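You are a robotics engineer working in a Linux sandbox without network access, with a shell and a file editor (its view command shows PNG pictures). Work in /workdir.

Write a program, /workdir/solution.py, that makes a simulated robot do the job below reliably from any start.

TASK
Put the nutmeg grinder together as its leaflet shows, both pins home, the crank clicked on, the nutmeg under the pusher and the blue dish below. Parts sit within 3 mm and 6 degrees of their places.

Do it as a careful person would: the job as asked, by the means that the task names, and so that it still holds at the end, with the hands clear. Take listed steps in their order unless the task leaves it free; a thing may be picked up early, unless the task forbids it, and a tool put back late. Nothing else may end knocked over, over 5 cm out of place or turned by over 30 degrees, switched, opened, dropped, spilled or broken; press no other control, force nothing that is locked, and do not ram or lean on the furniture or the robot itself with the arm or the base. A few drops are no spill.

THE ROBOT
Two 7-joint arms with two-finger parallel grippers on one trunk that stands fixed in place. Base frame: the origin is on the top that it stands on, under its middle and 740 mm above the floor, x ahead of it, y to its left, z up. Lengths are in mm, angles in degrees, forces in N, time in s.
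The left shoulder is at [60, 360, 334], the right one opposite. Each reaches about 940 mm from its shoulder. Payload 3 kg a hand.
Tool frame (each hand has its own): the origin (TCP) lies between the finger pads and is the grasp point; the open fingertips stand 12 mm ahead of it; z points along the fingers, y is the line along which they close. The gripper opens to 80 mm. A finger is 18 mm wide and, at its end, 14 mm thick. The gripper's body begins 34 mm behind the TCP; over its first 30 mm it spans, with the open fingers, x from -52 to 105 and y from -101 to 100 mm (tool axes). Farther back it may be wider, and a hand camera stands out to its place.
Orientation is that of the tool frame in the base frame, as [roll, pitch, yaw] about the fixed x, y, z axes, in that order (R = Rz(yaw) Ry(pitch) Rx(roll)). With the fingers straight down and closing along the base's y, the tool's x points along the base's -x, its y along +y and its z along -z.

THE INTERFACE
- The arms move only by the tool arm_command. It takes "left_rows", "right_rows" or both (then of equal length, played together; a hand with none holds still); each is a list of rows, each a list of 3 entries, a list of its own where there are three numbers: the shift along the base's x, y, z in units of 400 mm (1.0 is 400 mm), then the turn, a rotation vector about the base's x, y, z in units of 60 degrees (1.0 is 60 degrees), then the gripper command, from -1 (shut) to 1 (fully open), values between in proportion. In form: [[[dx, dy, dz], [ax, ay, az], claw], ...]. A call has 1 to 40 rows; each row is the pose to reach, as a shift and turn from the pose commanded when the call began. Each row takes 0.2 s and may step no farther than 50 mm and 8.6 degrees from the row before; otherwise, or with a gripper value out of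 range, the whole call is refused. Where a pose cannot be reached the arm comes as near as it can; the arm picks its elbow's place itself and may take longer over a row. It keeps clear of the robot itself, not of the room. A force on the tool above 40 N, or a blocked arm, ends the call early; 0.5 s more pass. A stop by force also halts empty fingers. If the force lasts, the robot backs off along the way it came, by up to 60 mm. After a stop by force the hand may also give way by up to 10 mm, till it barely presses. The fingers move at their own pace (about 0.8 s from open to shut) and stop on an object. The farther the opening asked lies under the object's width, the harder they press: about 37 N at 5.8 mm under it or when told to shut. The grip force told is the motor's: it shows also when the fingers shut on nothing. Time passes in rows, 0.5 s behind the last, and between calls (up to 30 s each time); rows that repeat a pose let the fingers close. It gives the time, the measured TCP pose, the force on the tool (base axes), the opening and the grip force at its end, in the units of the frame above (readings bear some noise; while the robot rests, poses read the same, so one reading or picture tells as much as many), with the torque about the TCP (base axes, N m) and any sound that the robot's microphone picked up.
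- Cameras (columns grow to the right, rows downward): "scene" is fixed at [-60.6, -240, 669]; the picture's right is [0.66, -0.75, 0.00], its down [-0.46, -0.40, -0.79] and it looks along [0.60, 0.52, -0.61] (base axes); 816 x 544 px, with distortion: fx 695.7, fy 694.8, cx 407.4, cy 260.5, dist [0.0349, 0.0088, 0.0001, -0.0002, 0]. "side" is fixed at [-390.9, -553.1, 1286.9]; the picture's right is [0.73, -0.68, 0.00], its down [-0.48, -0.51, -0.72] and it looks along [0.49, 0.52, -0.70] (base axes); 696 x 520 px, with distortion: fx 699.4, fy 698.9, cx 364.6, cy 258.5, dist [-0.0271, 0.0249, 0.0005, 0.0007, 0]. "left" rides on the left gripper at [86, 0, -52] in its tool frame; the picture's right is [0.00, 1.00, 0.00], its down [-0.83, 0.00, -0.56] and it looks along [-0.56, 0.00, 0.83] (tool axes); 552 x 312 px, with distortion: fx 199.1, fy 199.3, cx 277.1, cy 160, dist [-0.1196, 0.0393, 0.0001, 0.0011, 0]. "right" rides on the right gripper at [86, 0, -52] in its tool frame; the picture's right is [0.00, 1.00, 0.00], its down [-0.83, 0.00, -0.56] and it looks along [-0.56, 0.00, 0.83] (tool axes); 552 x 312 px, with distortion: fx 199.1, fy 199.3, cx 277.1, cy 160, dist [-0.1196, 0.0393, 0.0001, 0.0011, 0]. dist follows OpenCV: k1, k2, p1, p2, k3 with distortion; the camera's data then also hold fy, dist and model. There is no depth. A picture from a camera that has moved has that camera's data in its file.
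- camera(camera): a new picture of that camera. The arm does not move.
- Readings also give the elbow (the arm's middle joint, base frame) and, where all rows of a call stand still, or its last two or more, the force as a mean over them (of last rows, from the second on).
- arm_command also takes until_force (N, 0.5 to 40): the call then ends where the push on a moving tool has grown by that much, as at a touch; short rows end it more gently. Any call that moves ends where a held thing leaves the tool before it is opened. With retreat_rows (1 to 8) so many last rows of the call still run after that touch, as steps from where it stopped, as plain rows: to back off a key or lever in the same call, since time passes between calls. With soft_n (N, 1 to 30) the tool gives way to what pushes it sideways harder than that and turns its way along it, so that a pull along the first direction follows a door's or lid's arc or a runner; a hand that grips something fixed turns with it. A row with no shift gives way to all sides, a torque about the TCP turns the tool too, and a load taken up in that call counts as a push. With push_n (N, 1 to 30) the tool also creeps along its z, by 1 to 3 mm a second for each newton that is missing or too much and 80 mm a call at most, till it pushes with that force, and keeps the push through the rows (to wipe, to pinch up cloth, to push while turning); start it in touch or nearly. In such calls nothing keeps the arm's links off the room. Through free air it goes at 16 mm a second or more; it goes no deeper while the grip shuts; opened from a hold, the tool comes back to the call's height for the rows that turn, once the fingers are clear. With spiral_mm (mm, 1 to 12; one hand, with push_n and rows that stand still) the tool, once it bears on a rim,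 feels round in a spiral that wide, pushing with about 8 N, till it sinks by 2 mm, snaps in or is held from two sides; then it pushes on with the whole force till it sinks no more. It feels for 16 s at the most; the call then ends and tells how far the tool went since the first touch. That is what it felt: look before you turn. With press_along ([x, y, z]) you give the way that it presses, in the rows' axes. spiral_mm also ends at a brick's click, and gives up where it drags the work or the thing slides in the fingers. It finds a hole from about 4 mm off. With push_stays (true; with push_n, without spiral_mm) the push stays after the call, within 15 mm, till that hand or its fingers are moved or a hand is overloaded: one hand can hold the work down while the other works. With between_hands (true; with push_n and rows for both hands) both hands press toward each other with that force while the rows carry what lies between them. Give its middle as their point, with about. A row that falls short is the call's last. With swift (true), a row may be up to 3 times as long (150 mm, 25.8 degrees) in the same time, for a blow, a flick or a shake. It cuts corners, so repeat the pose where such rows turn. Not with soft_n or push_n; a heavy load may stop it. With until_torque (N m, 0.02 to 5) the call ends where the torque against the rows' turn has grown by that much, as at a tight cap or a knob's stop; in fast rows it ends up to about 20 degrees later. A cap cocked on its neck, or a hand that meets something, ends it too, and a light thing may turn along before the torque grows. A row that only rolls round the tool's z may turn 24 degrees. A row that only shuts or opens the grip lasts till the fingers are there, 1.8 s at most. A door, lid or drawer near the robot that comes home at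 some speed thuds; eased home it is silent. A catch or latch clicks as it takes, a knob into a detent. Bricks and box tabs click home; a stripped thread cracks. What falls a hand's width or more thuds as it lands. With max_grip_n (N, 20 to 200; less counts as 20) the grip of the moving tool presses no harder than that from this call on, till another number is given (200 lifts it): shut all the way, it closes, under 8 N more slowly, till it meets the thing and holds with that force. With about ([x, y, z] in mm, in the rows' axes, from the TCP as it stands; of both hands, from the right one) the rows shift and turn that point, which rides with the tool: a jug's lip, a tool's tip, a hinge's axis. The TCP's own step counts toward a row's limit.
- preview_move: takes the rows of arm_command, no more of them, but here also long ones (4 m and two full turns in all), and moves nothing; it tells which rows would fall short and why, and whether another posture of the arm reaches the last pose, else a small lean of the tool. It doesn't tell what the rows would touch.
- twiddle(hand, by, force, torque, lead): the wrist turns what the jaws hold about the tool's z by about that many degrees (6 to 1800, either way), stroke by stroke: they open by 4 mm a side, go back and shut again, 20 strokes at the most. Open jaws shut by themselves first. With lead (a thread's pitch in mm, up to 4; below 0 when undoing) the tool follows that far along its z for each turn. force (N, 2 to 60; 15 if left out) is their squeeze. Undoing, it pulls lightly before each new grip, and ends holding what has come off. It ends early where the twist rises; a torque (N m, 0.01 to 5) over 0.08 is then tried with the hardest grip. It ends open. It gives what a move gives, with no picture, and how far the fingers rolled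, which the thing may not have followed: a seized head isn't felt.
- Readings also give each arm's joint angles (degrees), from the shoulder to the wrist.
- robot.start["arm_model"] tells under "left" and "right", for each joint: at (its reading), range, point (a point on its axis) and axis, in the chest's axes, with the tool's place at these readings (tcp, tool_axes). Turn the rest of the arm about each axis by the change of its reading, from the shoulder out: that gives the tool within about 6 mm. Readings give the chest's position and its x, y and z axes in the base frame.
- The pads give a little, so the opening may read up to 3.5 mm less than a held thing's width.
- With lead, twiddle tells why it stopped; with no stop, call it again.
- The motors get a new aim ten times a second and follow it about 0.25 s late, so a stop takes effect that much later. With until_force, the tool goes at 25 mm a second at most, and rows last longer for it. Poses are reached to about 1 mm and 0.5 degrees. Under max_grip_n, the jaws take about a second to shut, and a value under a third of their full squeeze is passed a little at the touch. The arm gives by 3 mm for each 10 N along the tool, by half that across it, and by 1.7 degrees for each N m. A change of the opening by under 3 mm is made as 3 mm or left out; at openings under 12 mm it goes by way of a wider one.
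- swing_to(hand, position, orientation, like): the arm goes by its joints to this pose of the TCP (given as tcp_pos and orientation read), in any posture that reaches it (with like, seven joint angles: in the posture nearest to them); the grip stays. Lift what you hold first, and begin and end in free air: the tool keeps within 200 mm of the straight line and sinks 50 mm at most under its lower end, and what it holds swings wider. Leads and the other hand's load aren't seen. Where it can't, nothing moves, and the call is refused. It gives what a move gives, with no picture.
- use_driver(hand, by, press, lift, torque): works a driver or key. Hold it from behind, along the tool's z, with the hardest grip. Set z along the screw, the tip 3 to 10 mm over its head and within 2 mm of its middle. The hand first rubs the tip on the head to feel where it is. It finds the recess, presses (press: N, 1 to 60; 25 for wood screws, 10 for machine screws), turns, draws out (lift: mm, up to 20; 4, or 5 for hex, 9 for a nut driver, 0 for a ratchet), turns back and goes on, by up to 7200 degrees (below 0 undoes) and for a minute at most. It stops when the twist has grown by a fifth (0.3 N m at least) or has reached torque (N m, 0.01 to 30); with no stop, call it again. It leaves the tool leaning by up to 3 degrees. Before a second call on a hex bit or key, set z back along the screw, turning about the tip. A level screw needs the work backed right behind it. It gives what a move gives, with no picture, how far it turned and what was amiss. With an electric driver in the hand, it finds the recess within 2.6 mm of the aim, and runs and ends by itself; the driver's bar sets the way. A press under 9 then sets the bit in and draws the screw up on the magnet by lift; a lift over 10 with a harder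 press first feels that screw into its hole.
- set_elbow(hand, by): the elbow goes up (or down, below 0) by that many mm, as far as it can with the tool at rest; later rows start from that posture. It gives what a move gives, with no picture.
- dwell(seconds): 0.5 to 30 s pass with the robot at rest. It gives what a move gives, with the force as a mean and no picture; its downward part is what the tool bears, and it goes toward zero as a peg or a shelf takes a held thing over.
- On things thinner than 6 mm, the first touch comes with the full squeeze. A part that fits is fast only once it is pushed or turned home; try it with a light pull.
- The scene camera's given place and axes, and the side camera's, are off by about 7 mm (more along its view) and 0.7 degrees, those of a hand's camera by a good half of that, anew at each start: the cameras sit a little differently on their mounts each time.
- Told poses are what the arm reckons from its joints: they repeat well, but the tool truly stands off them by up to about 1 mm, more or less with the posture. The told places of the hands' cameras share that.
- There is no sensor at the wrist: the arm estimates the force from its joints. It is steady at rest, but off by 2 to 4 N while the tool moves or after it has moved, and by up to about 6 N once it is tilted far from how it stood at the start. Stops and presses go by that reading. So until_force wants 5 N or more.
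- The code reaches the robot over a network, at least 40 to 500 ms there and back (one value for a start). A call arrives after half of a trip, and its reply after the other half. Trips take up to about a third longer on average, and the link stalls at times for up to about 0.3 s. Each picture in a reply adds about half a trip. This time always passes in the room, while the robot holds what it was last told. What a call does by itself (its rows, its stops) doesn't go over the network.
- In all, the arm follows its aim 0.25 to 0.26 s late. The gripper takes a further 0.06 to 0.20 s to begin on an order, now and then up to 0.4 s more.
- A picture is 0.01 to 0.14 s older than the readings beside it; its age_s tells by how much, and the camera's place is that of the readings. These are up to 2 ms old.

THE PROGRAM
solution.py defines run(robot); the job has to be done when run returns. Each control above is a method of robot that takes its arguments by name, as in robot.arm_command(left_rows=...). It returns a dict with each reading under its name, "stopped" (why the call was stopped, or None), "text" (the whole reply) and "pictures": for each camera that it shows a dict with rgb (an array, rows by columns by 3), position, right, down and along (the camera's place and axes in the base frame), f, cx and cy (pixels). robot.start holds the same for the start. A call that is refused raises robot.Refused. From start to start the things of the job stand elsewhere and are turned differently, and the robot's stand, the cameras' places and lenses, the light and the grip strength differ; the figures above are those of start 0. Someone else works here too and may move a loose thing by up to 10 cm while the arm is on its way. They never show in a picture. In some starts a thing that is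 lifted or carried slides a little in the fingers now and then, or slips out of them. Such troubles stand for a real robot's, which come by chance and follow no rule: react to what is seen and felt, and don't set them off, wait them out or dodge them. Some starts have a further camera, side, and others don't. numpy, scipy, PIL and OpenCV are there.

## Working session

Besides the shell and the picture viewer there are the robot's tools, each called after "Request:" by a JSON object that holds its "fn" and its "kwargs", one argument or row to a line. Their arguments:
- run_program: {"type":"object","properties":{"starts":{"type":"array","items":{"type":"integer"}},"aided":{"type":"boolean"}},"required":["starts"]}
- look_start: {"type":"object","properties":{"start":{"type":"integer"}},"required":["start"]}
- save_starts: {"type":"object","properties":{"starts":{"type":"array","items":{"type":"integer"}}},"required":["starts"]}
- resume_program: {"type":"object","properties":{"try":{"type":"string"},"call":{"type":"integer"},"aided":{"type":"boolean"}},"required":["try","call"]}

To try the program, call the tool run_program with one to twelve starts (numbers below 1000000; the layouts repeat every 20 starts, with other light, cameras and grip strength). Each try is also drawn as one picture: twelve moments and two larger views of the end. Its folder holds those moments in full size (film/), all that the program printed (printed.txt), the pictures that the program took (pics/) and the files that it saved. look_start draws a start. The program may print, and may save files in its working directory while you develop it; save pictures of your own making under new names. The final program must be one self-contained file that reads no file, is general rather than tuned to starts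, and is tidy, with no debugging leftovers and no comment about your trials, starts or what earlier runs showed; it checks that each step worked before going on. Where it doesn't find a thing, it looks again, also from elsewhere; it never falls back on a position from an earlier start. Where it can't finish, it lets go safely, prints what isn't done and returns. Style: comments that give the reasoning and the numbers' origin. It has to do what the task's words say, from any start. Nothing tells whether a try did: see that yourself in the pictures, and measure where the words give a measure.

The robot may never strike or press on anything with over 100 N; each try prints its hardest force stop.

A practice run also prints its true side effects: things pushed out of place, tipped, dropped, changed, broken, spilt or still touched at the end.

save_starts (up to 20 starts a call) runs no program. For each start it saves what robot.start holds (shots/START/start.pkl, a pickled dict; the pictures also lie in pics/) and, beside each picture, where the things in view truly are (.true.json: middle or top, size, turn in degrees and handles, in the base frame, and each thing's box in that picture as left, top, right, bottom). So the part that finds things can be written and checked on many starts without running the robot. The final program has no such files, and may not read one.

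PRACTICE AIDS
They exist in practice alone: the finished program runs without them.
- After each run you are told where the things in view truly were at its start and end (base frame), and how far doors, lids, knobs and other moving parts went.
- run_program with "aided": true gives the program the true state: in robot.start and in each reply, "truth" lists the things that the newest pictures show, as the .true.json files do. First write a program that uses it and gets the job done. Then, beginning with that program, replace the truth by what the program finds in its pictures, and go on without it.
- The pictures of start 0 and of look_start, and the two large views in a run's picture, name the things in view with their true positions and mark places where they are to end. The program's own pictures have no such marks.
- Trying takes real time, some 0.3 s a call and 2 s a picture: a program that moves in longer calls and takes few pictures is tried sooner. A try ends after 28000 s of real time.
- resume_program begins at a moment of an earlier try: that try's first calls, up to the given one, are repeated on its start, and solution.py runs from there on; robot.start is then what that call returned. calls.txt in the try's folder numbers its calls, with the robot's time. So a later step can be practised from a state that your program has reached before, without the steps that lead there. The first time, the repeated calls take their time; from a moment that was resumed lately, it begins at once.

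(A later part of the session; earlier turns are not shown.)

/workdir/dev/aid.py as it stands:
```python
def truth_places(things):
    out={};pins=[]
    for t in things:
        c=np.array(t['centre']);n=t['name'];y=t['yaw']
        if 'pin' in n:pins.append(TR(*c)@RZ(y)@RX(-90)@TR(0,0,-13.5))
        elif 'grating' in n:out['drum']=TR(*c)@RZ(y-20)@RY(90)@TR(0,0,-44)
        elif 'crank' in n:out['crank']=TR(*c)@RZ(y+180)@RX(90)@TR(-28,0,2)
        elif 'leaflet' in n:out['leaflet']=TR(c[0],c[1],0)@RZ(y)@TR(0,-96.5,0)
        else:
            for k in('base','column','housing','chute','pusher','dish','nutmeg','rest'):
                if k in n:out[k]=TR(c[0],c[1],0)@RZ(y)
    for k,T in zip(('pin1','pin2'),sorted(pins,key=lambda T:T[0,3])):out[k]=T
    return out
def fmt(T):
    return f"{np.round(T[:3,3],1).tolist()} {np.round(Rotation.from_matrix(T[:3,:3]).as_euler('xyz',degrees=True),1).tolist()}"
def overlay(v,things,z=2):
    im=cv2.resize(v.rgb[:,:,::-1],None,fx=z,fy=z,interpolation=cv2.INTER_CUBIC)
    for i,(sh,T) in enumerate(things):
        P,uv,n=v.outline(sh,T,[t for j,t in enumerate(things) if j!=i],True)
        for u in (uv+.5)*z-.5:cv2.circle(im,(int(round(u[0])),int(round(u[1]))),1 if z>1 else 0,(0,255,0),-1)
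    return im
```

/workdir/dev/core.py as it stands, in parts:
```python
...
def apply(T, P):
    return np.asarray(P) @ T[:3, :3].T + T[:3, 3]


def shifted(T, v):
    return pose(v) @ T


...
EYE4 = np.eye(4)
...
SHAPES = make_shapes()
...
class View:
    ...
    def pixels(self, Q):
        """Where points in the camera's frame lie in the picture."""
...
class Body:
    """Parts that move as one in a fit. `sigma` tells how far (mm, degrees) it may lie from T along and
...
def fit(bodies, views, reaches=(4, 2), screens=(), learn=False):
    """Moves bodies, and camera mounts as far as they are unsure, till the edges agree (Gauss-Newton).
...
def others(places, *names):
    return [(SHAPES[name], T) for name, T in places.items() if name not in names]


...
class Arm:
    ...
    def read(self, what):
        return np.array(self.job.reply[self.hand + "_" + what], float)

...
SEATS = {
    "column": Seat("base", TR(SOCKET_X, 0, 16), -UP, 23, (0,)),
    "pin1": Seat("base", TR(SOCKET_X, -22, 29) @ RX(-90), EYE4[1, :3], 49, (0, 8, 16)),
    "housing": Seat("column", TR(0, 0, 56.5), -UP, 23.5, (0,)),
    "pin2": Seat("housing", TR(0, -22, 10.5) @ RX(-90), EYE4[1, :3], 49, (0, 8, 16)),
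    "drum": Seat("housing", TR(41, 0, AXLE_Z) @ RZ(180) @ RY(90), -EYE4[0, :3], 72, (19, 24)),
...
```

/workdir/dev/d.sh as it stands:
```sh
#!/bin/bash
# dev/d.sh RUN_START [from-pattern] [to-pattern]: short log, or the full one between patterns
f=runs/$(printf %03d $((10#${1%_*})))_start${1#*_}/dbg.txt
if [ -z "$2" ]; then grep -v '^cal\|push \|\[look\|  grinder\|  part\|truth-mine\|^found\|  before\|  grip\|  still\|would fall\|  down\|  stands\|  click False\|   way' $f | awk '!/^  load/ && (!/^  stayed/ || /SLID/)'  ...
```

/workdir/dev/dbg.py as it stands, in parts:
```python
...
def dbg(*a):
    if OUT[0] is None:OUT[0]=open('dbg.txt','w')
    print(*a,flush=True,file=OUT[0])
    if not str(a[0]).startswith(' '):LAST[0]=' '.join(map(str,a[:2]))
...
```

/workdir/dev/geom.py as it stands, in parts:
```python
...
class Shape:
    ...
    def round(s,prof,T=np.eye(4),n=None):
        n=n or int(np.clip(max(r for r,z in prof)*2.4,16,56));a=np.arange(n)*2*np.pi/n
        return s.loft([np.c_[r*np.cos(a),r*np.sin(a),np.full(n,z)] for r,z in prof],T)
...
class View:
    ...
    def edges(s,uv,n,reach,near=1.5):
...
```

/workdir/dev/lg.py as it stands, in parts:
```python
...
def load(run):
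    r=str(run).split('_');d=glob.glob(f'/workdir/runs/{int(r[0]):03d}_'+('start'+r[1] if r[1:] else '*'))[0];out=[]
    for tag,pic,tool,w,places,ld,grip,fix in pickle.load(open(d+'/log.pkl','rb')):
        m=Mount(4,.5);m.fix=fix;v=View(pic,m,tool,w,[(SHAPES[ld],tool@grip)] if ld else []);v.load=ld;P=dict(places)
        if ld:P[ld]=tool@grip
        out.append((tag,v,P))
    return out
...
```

View /workdir/runs/042_start6/film.png

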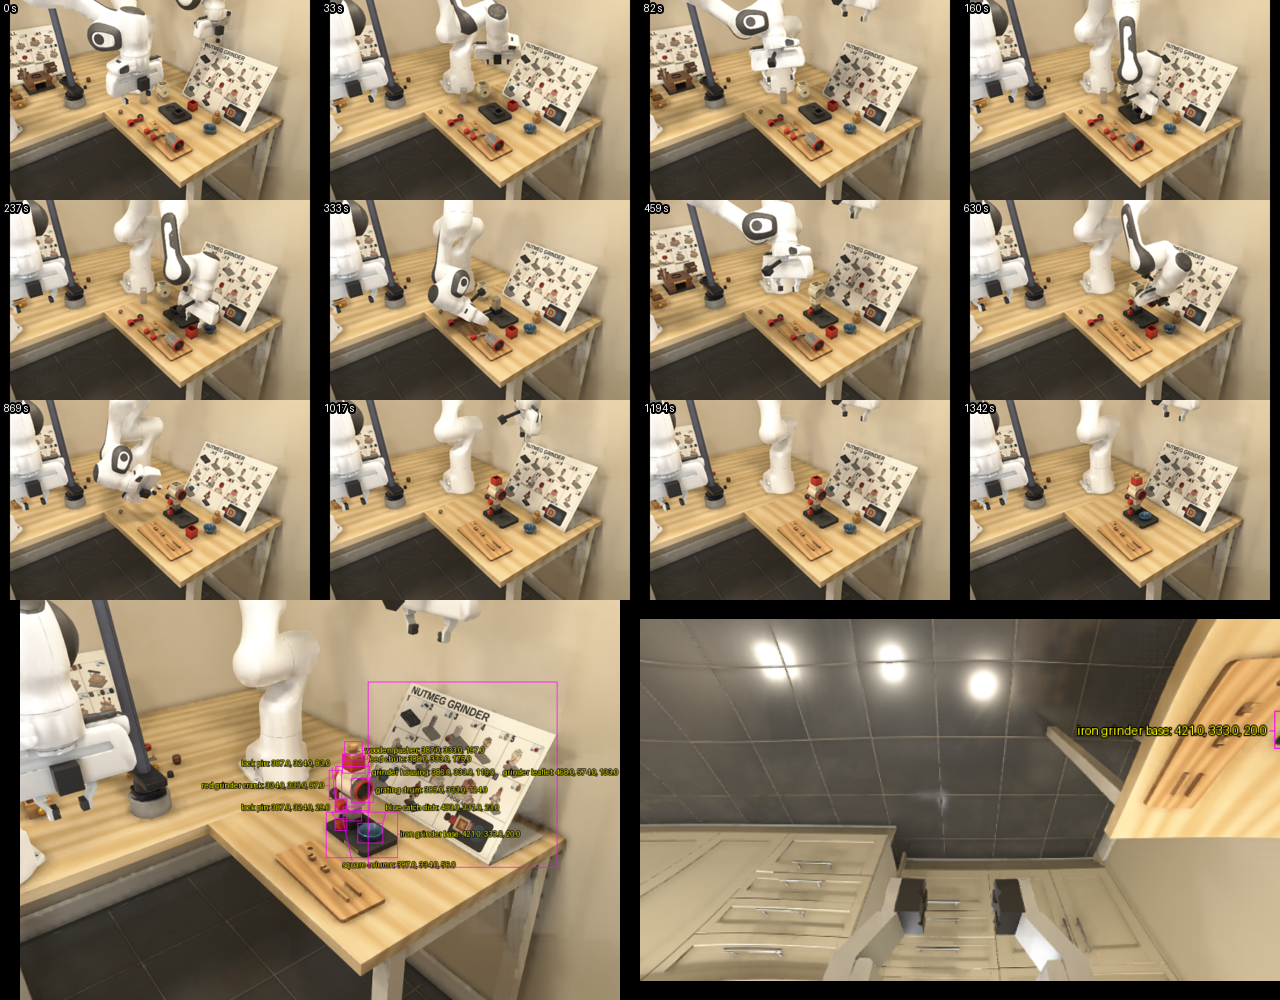

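```bash
cd /workdir; for s in 3 6; do dev/d.sh 42_$s "^take chute left 8.0 0 .*-> .*\(1[5-9][0-9]\)\.[0-9]\] " "^done chute" | grep -v 'look\|stayed\|truth-mine base\|grinder' | cut -c1-150 | head -48; done
```

```text
take chute left 8.0 0 [666.2, 390.9, 32.0] [180.0, -5.0, 123.0] -> [364.9, 493.1, 184.8] [-179.4, -5.4, -177.2]
  before [ 0.2 -0.3  0.  -0.   0.  -0.1] 0.77 186
  grip 35.5 [-0.  -1.9  0.5]
  load chute [ 0.2  0.3 -0.4 -0.   0.1  0.1] 0.65 148 35.5
     truth-mine [ 0.4 -1.9 -0.4] truth in tool [-2.5 -0.5 10.2]
  load chute [ 0.4  0.3 -0.2 -0.   0.1  0.1] 0.67 148 35.5
     truth-mine [-0.3 -1.2  0. ] truth in tool [-1.3 -0.6 10. ]
  load chute [-0.   0.5 -0.3 -0.1  0.2  0.1] 0.64 149 35.5
     truth-mine [ 0.4 -0.7 -0.7] truth in tool [-1.3 -0.2 10.7]
  part housing [-0.4  0.   0.   0.3 -0.3 -0.1] 0.55 176
     truth-mine housing [ 0.3 -1.1  0.7]
  load chute [ 0.1  0.6 -0.3 -0.   0.2  0.1] 0.61 149 35.5
     truth-mine [ 0.3 -0.5 -0.8] truth in tool [-1.1  0.  10.8]
  part housing [ 0.1  0.  -0.   0.   0.2 -0.3] 0.6 126
     truth-mine housing [-0.1 -1.2  0.7]
  load chute [ 0.1  0.6 -0.3 -0.   0.3  0.1] 0.61 149 35.5
     truth-mine [ 0.3 -1.  -0.6] truth in tool [-1.  -0.5 10.7]
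  part housing [ 0.1  0.1 -0.   0.1  0.  -0.1] 0.59 128
     truth-mine housing [ 0.2 -1.3  0.7]
  load chute [ 0.1  0.5 -0.3 -0.   0.2  0.1] 0.62 149 35.5
     truth-mine [ 0.1 -1.2 -0.9] truth in tool [-0.8 -0.8 11. ]
  part housing [ 0.   0.   0.  -0.   0.4 -0. ] 0.66 107
     truth-mine housing [ 0.1 -1.3  0.7]
  peck 0 True 12.6 [0.4 0.3] [-0.1 -1.2  1.9]
  load chute [-0.1  0.5 -0.5 -0.   0.2  0. ] 0.6 149 35.5
     truth-mine [ 0.7 -0.6 -0.3] truth in tool [-1.6 -0.2 10.1]
  part housing [ 0.   0.  -0.  -0.  -0.1  0.1] 0.62 108
     truth-mine housing [-0.1 -1.1  0.7]
  peck 1 True 13.2 [ 1.9 -0.7] [-0.2 -2.   0.8]
  peck 2 True 13.1 [-0.6 -0.2] [ 0.  -1.   0.8]
  peck 3 True 13.2 [ 1.  -0.1] [-0.4 -2.4  1.8]
  peck 4 True 13.0 [ 0.2 -1. ] [ 0.3 -0.1  0.7]
  load chute [ 0.1  0.5 -0.5 -0.   0.2  0.1] 0.6 149 35.5
     truth-mine [ 0.9 -0.8 -0.6] truth in tool [-1.7 -0.4 10.4]
  part housing [-0.  -0.  -0.  -0.1 -0.2  0. ] 0.56 108
     truth-mine housing [-0.  -1.2  0.8]
  peck 5 True 12.9 [0.9 1. ] [ 0.7 -0.2  0.8]
  peck 6 True 13.1 [ 1.2 -1.2] [ 0.  -1.3  0.3]
  peck 7 True 13.1 [2.1 0.2] [ 0.  -1.9  0.7]
  peck 8 True 13.0 [-0.7 -1.6] [ 0.1 -0.9  0.4]
  load chute [-0.1  0.6 -0.3 -0.   0.1  0. ] 0.59 149 35.5
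     truth-mine [ 0.1 -0.9 -0.5] truth in tool [-1.  -0.4 10.6]
  part housing [-0.   0.1 -0.  -0.2  0.1  0.3] 0.62 107
     truth-mine housing [-0.3 -1.4  0.8]
  load chute [ 0.   0.6 -0.3 -0.   0.3  0.1] 0.59 149 35.5
     truth-mine [ 0.7 -0.9 -0.4] truth in tool [-1.4 -0.3 10.4]
  part housing [-0.  -0.  -0.   0.1  0.   0.2] 0.62 108
     truth-mine housing [-0.1 -1.4  0.8]
take chute left 8.0 0 [552.5, 279.5, 32.0] [-180.0, -10.0, -90.1] -> [386.9, 333.1, 185.1] [179.7, -10.0, 177.7]
  before [-0.1  0.  -0.   0.   0.   0. ] 0.64 186
  grip 35.5 [ 0.3  0.2 -0.2]
  load chute [ 0.  -0.  -0.1  0.   0.1 -0. ] 0.54 154 35.5
     truth-mine [-0.3  0.5 -0.1] truth in tool [-2.4  0.2 11.2]
  load chute [-0.1 -0.  -0.3 -0.   0.1 -0.1] 0.54 154 35.5
     truth-mine [-0.5  0.5  0.3] truth in tool [-2.4  0.3 10.5]
  load chute [-0.6  0.  -0.5 -0.   0.2 -0.1] 0.58 154 35.5
     truth-mine [-0.1 -0.  -0.4] truth in tool [-2.5 -0.1 11.1]
  part housing [ 0.1  0.   0.  -0.1  0.2  0.1] 0.54 153
     truth-mine housing [0.5 0.1 0.4]
  load chute [-0.4  0.1 -0.6 -0.   0.2 -0. ] 0.59 154 35.5
     truth-mine [ 0.5  0.  -0.6] truth in tool [-2.9  0.  11.2]
  part housing [ 0.4 -0.1  0.  -0.2  0.1  0.1] 0.47 122
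     truth-mine housing [0.5 0.  0.4]
  load chute [-0.5 -0.1 -0.5 -0.1  0.2 -0. ] 0.56 155 35.5
     truth-mine [-0.1  0.1 -0.4] truth in tool [-2.2 -0.1 11.2]
  part housing [-0.  -0.1  0.  -0.3 -0.  -0. ] 0.43 120
     truth-mine housing [0.7 0.2 0.4]
  load chute [-0.4  0.  -0.5 -0.1  0.3 -0.1] 0.57 154 35.5
     truth-mine [ 0.   0.3 -0.2] truth in tool [-2.3  0.2 11. ]
  part housing [ 0.3 -0.3 -0.   0.1  0.3  0.2] 0.5 102
     truth-mine housing [0.2 0.4 0.4]
  peck 0 True 12.3 [0.6 0.3] [1.4 0.3 1. ]
  load chute [-0.4 -0.  -0.5 -0.   0.3 -0.1] 0.59 154 35.5
     truth-mine [-0.1  0.  -0.6] truth in tool [-2.3 -0.1 11.4]
  part housing [ 0.3 -0.2 -0.   0.2  0.2  0.1] 0.5 101
     truth-mine housing [0.1 0.  0.4]
  peck 1 True 12.2 [1.2 0.4] [1.6 0.5 0.1]
  peck 2 True 12.2 [ 0.2 -0.6] [0.8 1.6 1.4]
  peck 3 True 12.3 [1.6 1.1] [ 0.8 -0.2  1.3]
  peck 4 True 12.2 [ 0.6 -1.3] [1.1 0.5 1. ]
  load chute [-0.4 -0.1 -0.5  0.   0.2 -0.1] 0.57 154 35.5
     truth-mine [ 0.8  0.7 -0.5] truth in tool [-3.1  0.5 11.1]
  part housing [ 0.2  0.  -0.   0.1  0.  -0. ] 0.48 102
     truth-mine housing [0.3 0.3 0.4]
  peck 5 True 12.4 [0.4 1.4] [1.1 1.  1.4]
  peck 6 True 12.1 [ 1.4 -0.9] [0.9 0.7 1.4]
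  peck 7 True 12.3 [2.4 1.1] [-0.5  0.   1.9]
  peck 8 True 12.3 [-0.1 -1.3] [-0.5 -0.5  3.1]
  load chute [-0.5  0.2 -0.6  0.1  0.1 -0.2] 0.59 154 35.5
     truth-mine [ 0.4  0.3 -0.3] truth in tool [-2.8  0.4 10.9]
  part housing [ 0.2  0.1 -0.  -0.2 -0.  -0. ] 0.54 102
     truth-mine housing [ 0.4 -0.   0.5]
  peck 9 True 12.3 [0.9 1.8] [ 0.4 -1.   2.6]
  peck 10 True 12.0 [ 1.  -2.4] [1.  0.  0.6]
  peck 11 True 1.2 [-0.4  0.7] [0.7 0.7 0.8]
  part column [0. 0. 0. 0. 0. 0.] 0.0 0
```

```bash
cd /workdir; python3 -c "
import glob,cv2,numpy as np
f=sorted(glob.glob('shots/*/pics/*side.png'));print(len(f))
im=[cv2.resize(cv2.imread(x),(348,260)) for x in f[:12]]
while len(im)%4:im.append(im[0]*0)
cv2.imwrite('pics/a.png',np.vstack([np.hstack(im[i:i+4]) for i in range(0,len(im),4)]))"
```

```text
20
```

View /workdir/pics/a.png

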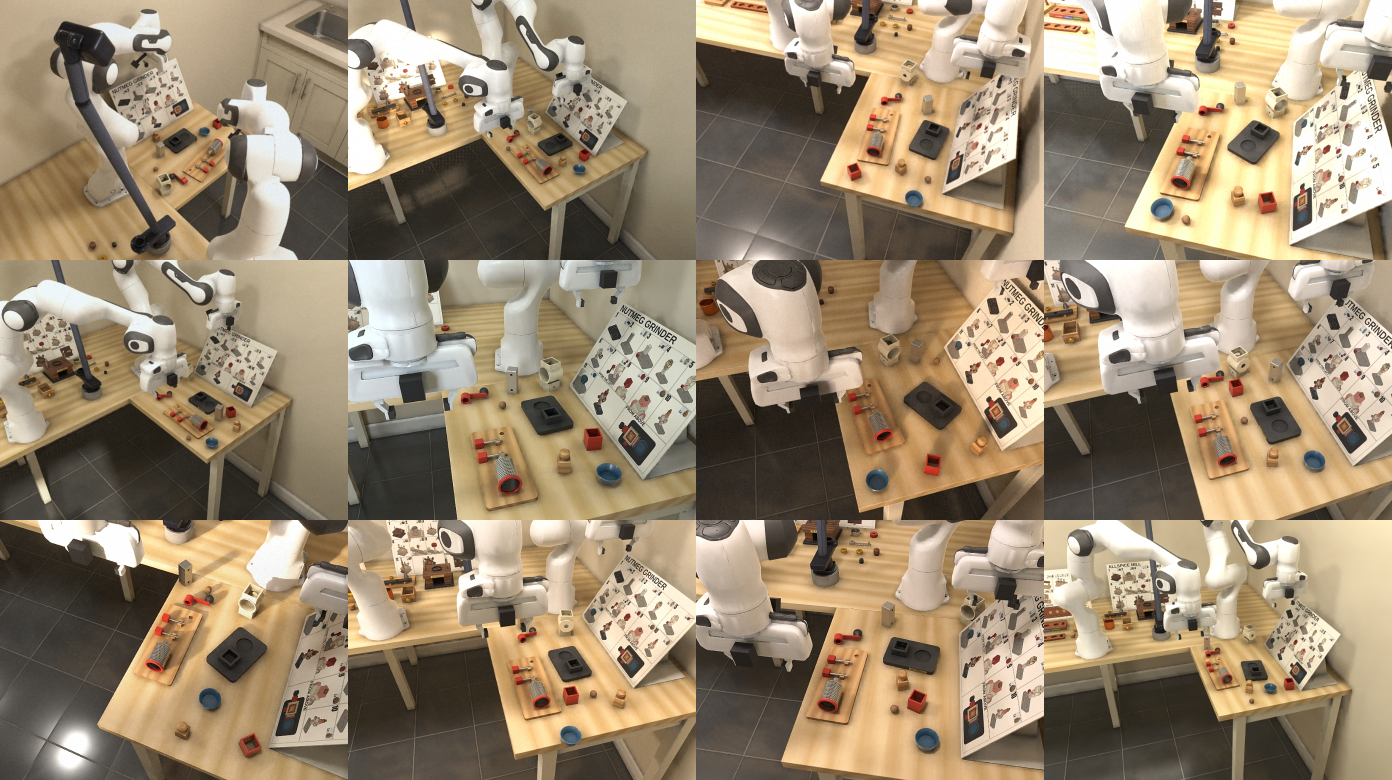

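```bash
cd /workdir; grep -n "look\|seen pin2\|pushed" runs/042_start3/dbg.txt | sed -n '/pushed left 3.3/,+12p' | head -9; cat dev/lg.py | head -30
```

```text
266:  pushed left 3.3 6.1 from 11.6
267:  [look 48 call 256 t 376]
275:  seen pin2 0.29 [0. 0.] 375.9
276:  [look 49 call 259 t 385]
285:  seen pin2 0.35 [0.2 1. ] 384.6
286:  [look 50 call 262 t 391]
295:  seen pin2 0.38 [0.2 2.1] 390.9
298:  [look 51 call 267 t 396]
301:  [look 52 call 275 t 405]
import sys;sys.path.insert(0,'/workdir/dev')
from core import *
exec(open('/workdir/dev/aid.py').read())
import pickle,glob
def load(run):
    r=str(run).split('_');d=glob.glob(f'/workdir/runs/{int(r[0]):03d}_'+('start'+r[1] if r[1:] else '*'))[0];out=[]
    for tag,pic,tool,w,places,ld,grip,fix in pickle.load(open(d+'/log.pkl','rb')):
        m=Mount(4,.5);m.fix=fix;v=View(pic,m,tool,w,[(SHAPES[ld],tool@grip)] if ld else []);v.load=ld;P=dict(places)
        if ld:P[ld]=tool@grip
        out.append((tag,v,P))
    return out
if __name__=='__main__':
    L=load(sys.argv[1])
    if len(sys.argv)<3:print([(i,l[0][:20]) for i,l in enumerate(L)])
    else:
        z=float(sys.argv[3]) if len(sys.argv)>3 else 1.4
        ims=[]
        for i in map(int,sys.argv[2].split(',')):
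            tag,v,P=L[i];im=overlay(v,[(SHAPES[k],T) for k,T in P.items()],2) if len(sys.argv)<5 else cv2.resize(v.rgb[:,:,::-1],None,fx=2,fy=2,interpolation=cv2.INTER_CUBIC)
            im=cv2.resize(im[:,150:-150],None,fx=z/2,fy=z/2,interpolation=cv2.INTER_AREA);cv2.putText(im,f'{i} {tag}',(5,20),0,.6,(255,0,255),2);ims.append(im)
        n=3 if z<1.6 else 2
        while len(ims)%n and len(ims)>n:ims.append(ims[0]*0)
        cv2.imwrite('/workdir/pics/a.png',np.vstack([np.hstack(ims[k:k+n]) for k in range(0,len(ims),n)]))
```

```bash
cd /workdir; python3 dev/lg.py 42_3 48,49,50 1.0 raw; cp pics/a.png pics/b.png; python3 dev/lg.py 42_3 48,49,50 1.0; python3 -c "
import cv2,numpy as np
cv2.imwrite('pics/a.png',np.vstack([cv2.imread('pics/b.png'),cv2.imread('pics/a.png')]))"; sed -n 266,295p runs/042_start3/dbg.txt
```

```text
  pushed left 3.3 6.1 from 11.6
  [look 48 call 256 t 376]
  grinder [-0.1 -0.2 -0.   0.   0.   0. ] 0.5 573
     truth-mine base [ 0.1 -1.1  0. ]
  part column [ 0.4 -0.5 -0.  -0.  -0.3  0.1] 0.49 19
  part housing [ 0.1  0.  -0.1 -0.1  0.1 -0.2] 0.59 103
     truth-mine housing [-0.3 -0.9  0.3]
  part pin2 [ 0.1 -0.7 -0.   0.4  0.  -0.1] 0.29 80
     truth-mine pin2 [ 0.3 -0.5  0.3]
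  seen pin2 0.29 [0. 0.] 375.9
  [look 49 call 259 t 385]
  grinder [-0.   0.2  0.   0.  -0.  -0.1] 0.47 1518
     truth-mine base [ 0.1 -1.3  0. ]
  part column [ 0.3 -0.9 -0.  -0.1 -0.   0.1] 0.59 39
     truth-mine column [ 0.5 -1.2 -0.3]
  part housing [-0.1  0.8  0.1 -0.3 -0.1 -0.1] 0.48 473
     truth-mine housing [-0.3 -1.2  0.2]
  part pin2 [ 0.2 -0.4 -0.1  0.9  0.4 -0.4] 0.35 174
     truth-mine pin2 [ 0.  -0.5  0.3]
  seen pin2 0.35 [0.2 1. ] 384.6
  [look 50 call 262 t 391]
  grinder [-0.2  0.  -0.   0.  -0.  -0. ] 0.47 2400
     truth-mine base [ 0.3 -1.3  0. ]
  part column [ 0.1  0.  -0.  -0.1  0.  -0.1] 0.61 61
     truth-mine column [ 0.6 -1.3 -0.3]
  part housing [-0.2 -0.  -0.  -0.1  0.   0.3] 0.49 809
     truth-mine housing [-0.1 -1.3  0.2]
  part pin2 [ 0.  -0.1 -0.2  1.5  1.3 -0.7] 0.38 268
     truth-mine pin2 [ 0.6 -0.7  0.6]
  seen pin2 0.38 [0.2 2.1] 390.9
```

View /workdir/pics/a.png

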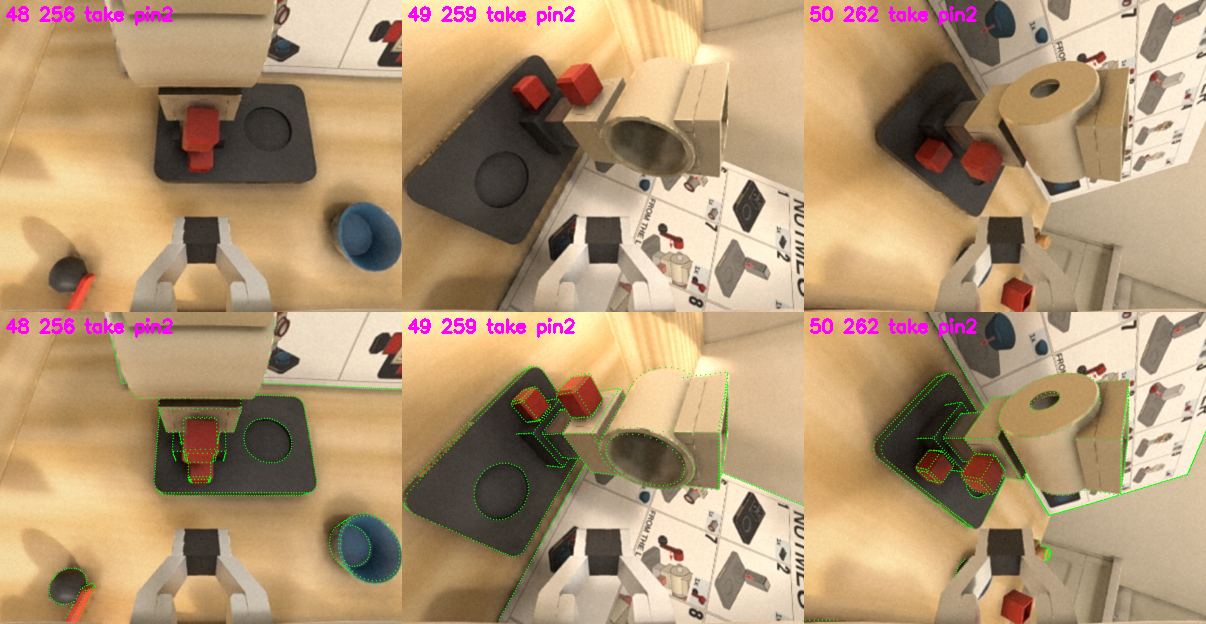

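```bash
cd /workdir/dev; cat > t28.py <<'EOF'
from lg import *
import re,copy
pin=SHAPES['pin'];E0=pin.edges.copy();E1=E0.copy()
d=(E1[:,6:9]*E1[:,9:12]).sum(1);E1[(d>0.5),12]=0
for run in sys.argv[1:]:
    L=load(run);r,s=run.split('_');txt=open(f'/workdir/runs/{int(r):03d}_start{s}/dbg.txt').read()
    for m in re.finditer(r'\[look (\d+) [^\n]*\n(?:  (?:grinder|part|   truth)[^\n]*\n)*  seen (pin\d)',txt):
        i,name=int(m[1]),m[2];tag,v,P=L[i];P=L[i+1][2];seat=P[SEATS[name].taker]@SEATS[name].pose;way=P[SEATS[name].taker][:3,:3]@SEATS[name].way
        o=[]
        for E in (E0,E1):
            pin.edges=E;sc=[]
            for dd in (0,4,8,12,16):
                b=Body([(name,EYE4)],shifted(seat,-way*dd),(1,1,1,1,1,1));fit([b],[v],(3,),others(P,name));sc.append(f'{b.score:.2f}')
            o.append(' '.join(sc)+f' n{b.points}')
        print(run,i,name,round((seat-L[i][2][name])[:3,3]@way),'|',' | '.join(o))
EOF
export OMP_NUM_THREADS=1 OPENBLAS_NUM_THREADS=1; python3 t28.py 42_0 42_3 42_6
```

```text
42_0 26 pin1 0 | 0.63 0.59 0.38 0.22 0.17 n90 | 0.44 0.60 0.57 0.31 0.21 n58
42_0 27 pin1 0 | 0.59 0.56 0.29 0.27 0.14 n58 | 0.43 0.42 0.41 0.22 0.18 n44
42_0 43 pin2 9 | 0.23 0.25 0.34 0.58 0.34 n88 | 0.31 0.36 0.44 0.59 0.46 n58
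42_0 44 pin2 -1 | 0.26 0.28 0.18 0.20 0.15 n92 | 0.28 0.33 0.20 0.24 0.23 n60
42_0 45 pin2 0 | 0.39 0.23 0.12 0.11 0.15 n106 | 0.46 0.26 0.16 0.13 0.18 n66
42_0 46 pin2 0 | 0.41 0.38 0.16 0.13 0.17 n106 | 0.43 0.45 0.21 0.18 0.17 n66
42_0 47 pin2 0 | 0.48 0.30 0.18 0.11 0.09 n103 | 0.62 0.29 0.18 0.16 0.10 n63
42_3 30 pin1 0 | 0.61 0.38 0.40 0.22 0.19 n60 | 0.77 0.44 0.46 0.20 0.18 n46
42_3 31 pin1 0 | 0.56 0.27 0.33 0.18 0.21 n60 | 0.72 0.42 0.26 0.24 0.15 n44
42_3 47 pin2 8 | 0.29 0.46 0.61 0.31 0.34 n86 | 0.46 0.57 0.70 0.42 0.40 n60
42_3 48 pin2 0 | 0.28 0.29 0.27 0.25 0.20 n92 | 0.37 0.36 0.35 0.22 0.27 n60
42_3 49 pin2 0 | 0.46 0.19 0.19 0.19 0.21 n106 | 0.40 0.17 0.21 0.20 0.19 n66
42_3 50 pin2 0 | 0.39 0.30 0.24 0.24 0.22 n95 | 0.32 0.36 0.28 0.26 0.25 n60
42_6 34 pin1 -1 | 0.53 0.36 0.28 0.23 0.22 n60 | 0.39 0.40 0.31 0.24 0.25 n43
42_6 35 pin1 0 | 0.50 0.43 0.33 0.22 0.22 n60 | 0.44 0.53 0.37 0.20 0.26 n45
42_6 51 pin2 8 | 0.28 0.52 0.49 0.25 0.27 n86 | 0.47 0.56 0.53 0.32 0.31 n59
42_6 52 pin2 -1 | 0.22 0.22 0.21 0.20 0.22 n92 | 0.34 0.35 0.31 0.27 0.24 n60
42_6 53 pin2 0 | 0.41 0.22 0.19 0.17 0.21 n95 | 0.25 0.24 0.20 0.17 0.19 n60
42_6 54 pin2 0 | 0.31 0.27 0.25 0.22 0.33 n70 | 0.32 0.35 0.33 0.29 0.33 n51
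```

```bash
cd /workdir/dev; cat > t29.py <<'EOF'
from lg import *
import re
rows=[]
for run in sys.argv[1:]:
    L=load(run);r,s=run.split('_');txt=open(f'/workdir/runs/{int(r):03d}_start{s}/dbg.txt').read();ims=[]
    for m in re.finditer(r'\[look (\d+) [^\n]*\n(?:  (?:grinder|part|   truth)[^\n]*\n)*  seen (nutmeg|pusher|chute)',txt):
        i,name=int(m[1]),m[2];tag,v,P=L[i];c=apply(P['housing'],[0,0,84.5 if name!='pusher' else 125]);u=v.pixels(apply(inv(v.T),c))
        im=cv2.getRectSubPix(np.ascontiguousarray(v.rgb[:,:,::-1]),(80,80),tuple(map(float,u)));im=cv2.resize(im,None,fx=2,fy=2,interpolation=cv2.INTER_CUBIC)
        cv2.putText(im,f'{i} {name}',(2,12),0,.45,(255,0,255),1);ims.append(im)
    rows.append(np.hstack((ims+[ims[0]*0]*8)[:8]))
cv2.imwrite('/workdir/pics/a.png',np.vstack(rows))
EOF
python3 t29.py 42_0 42_1 42_3 42_6
```

```text
(no output)
```

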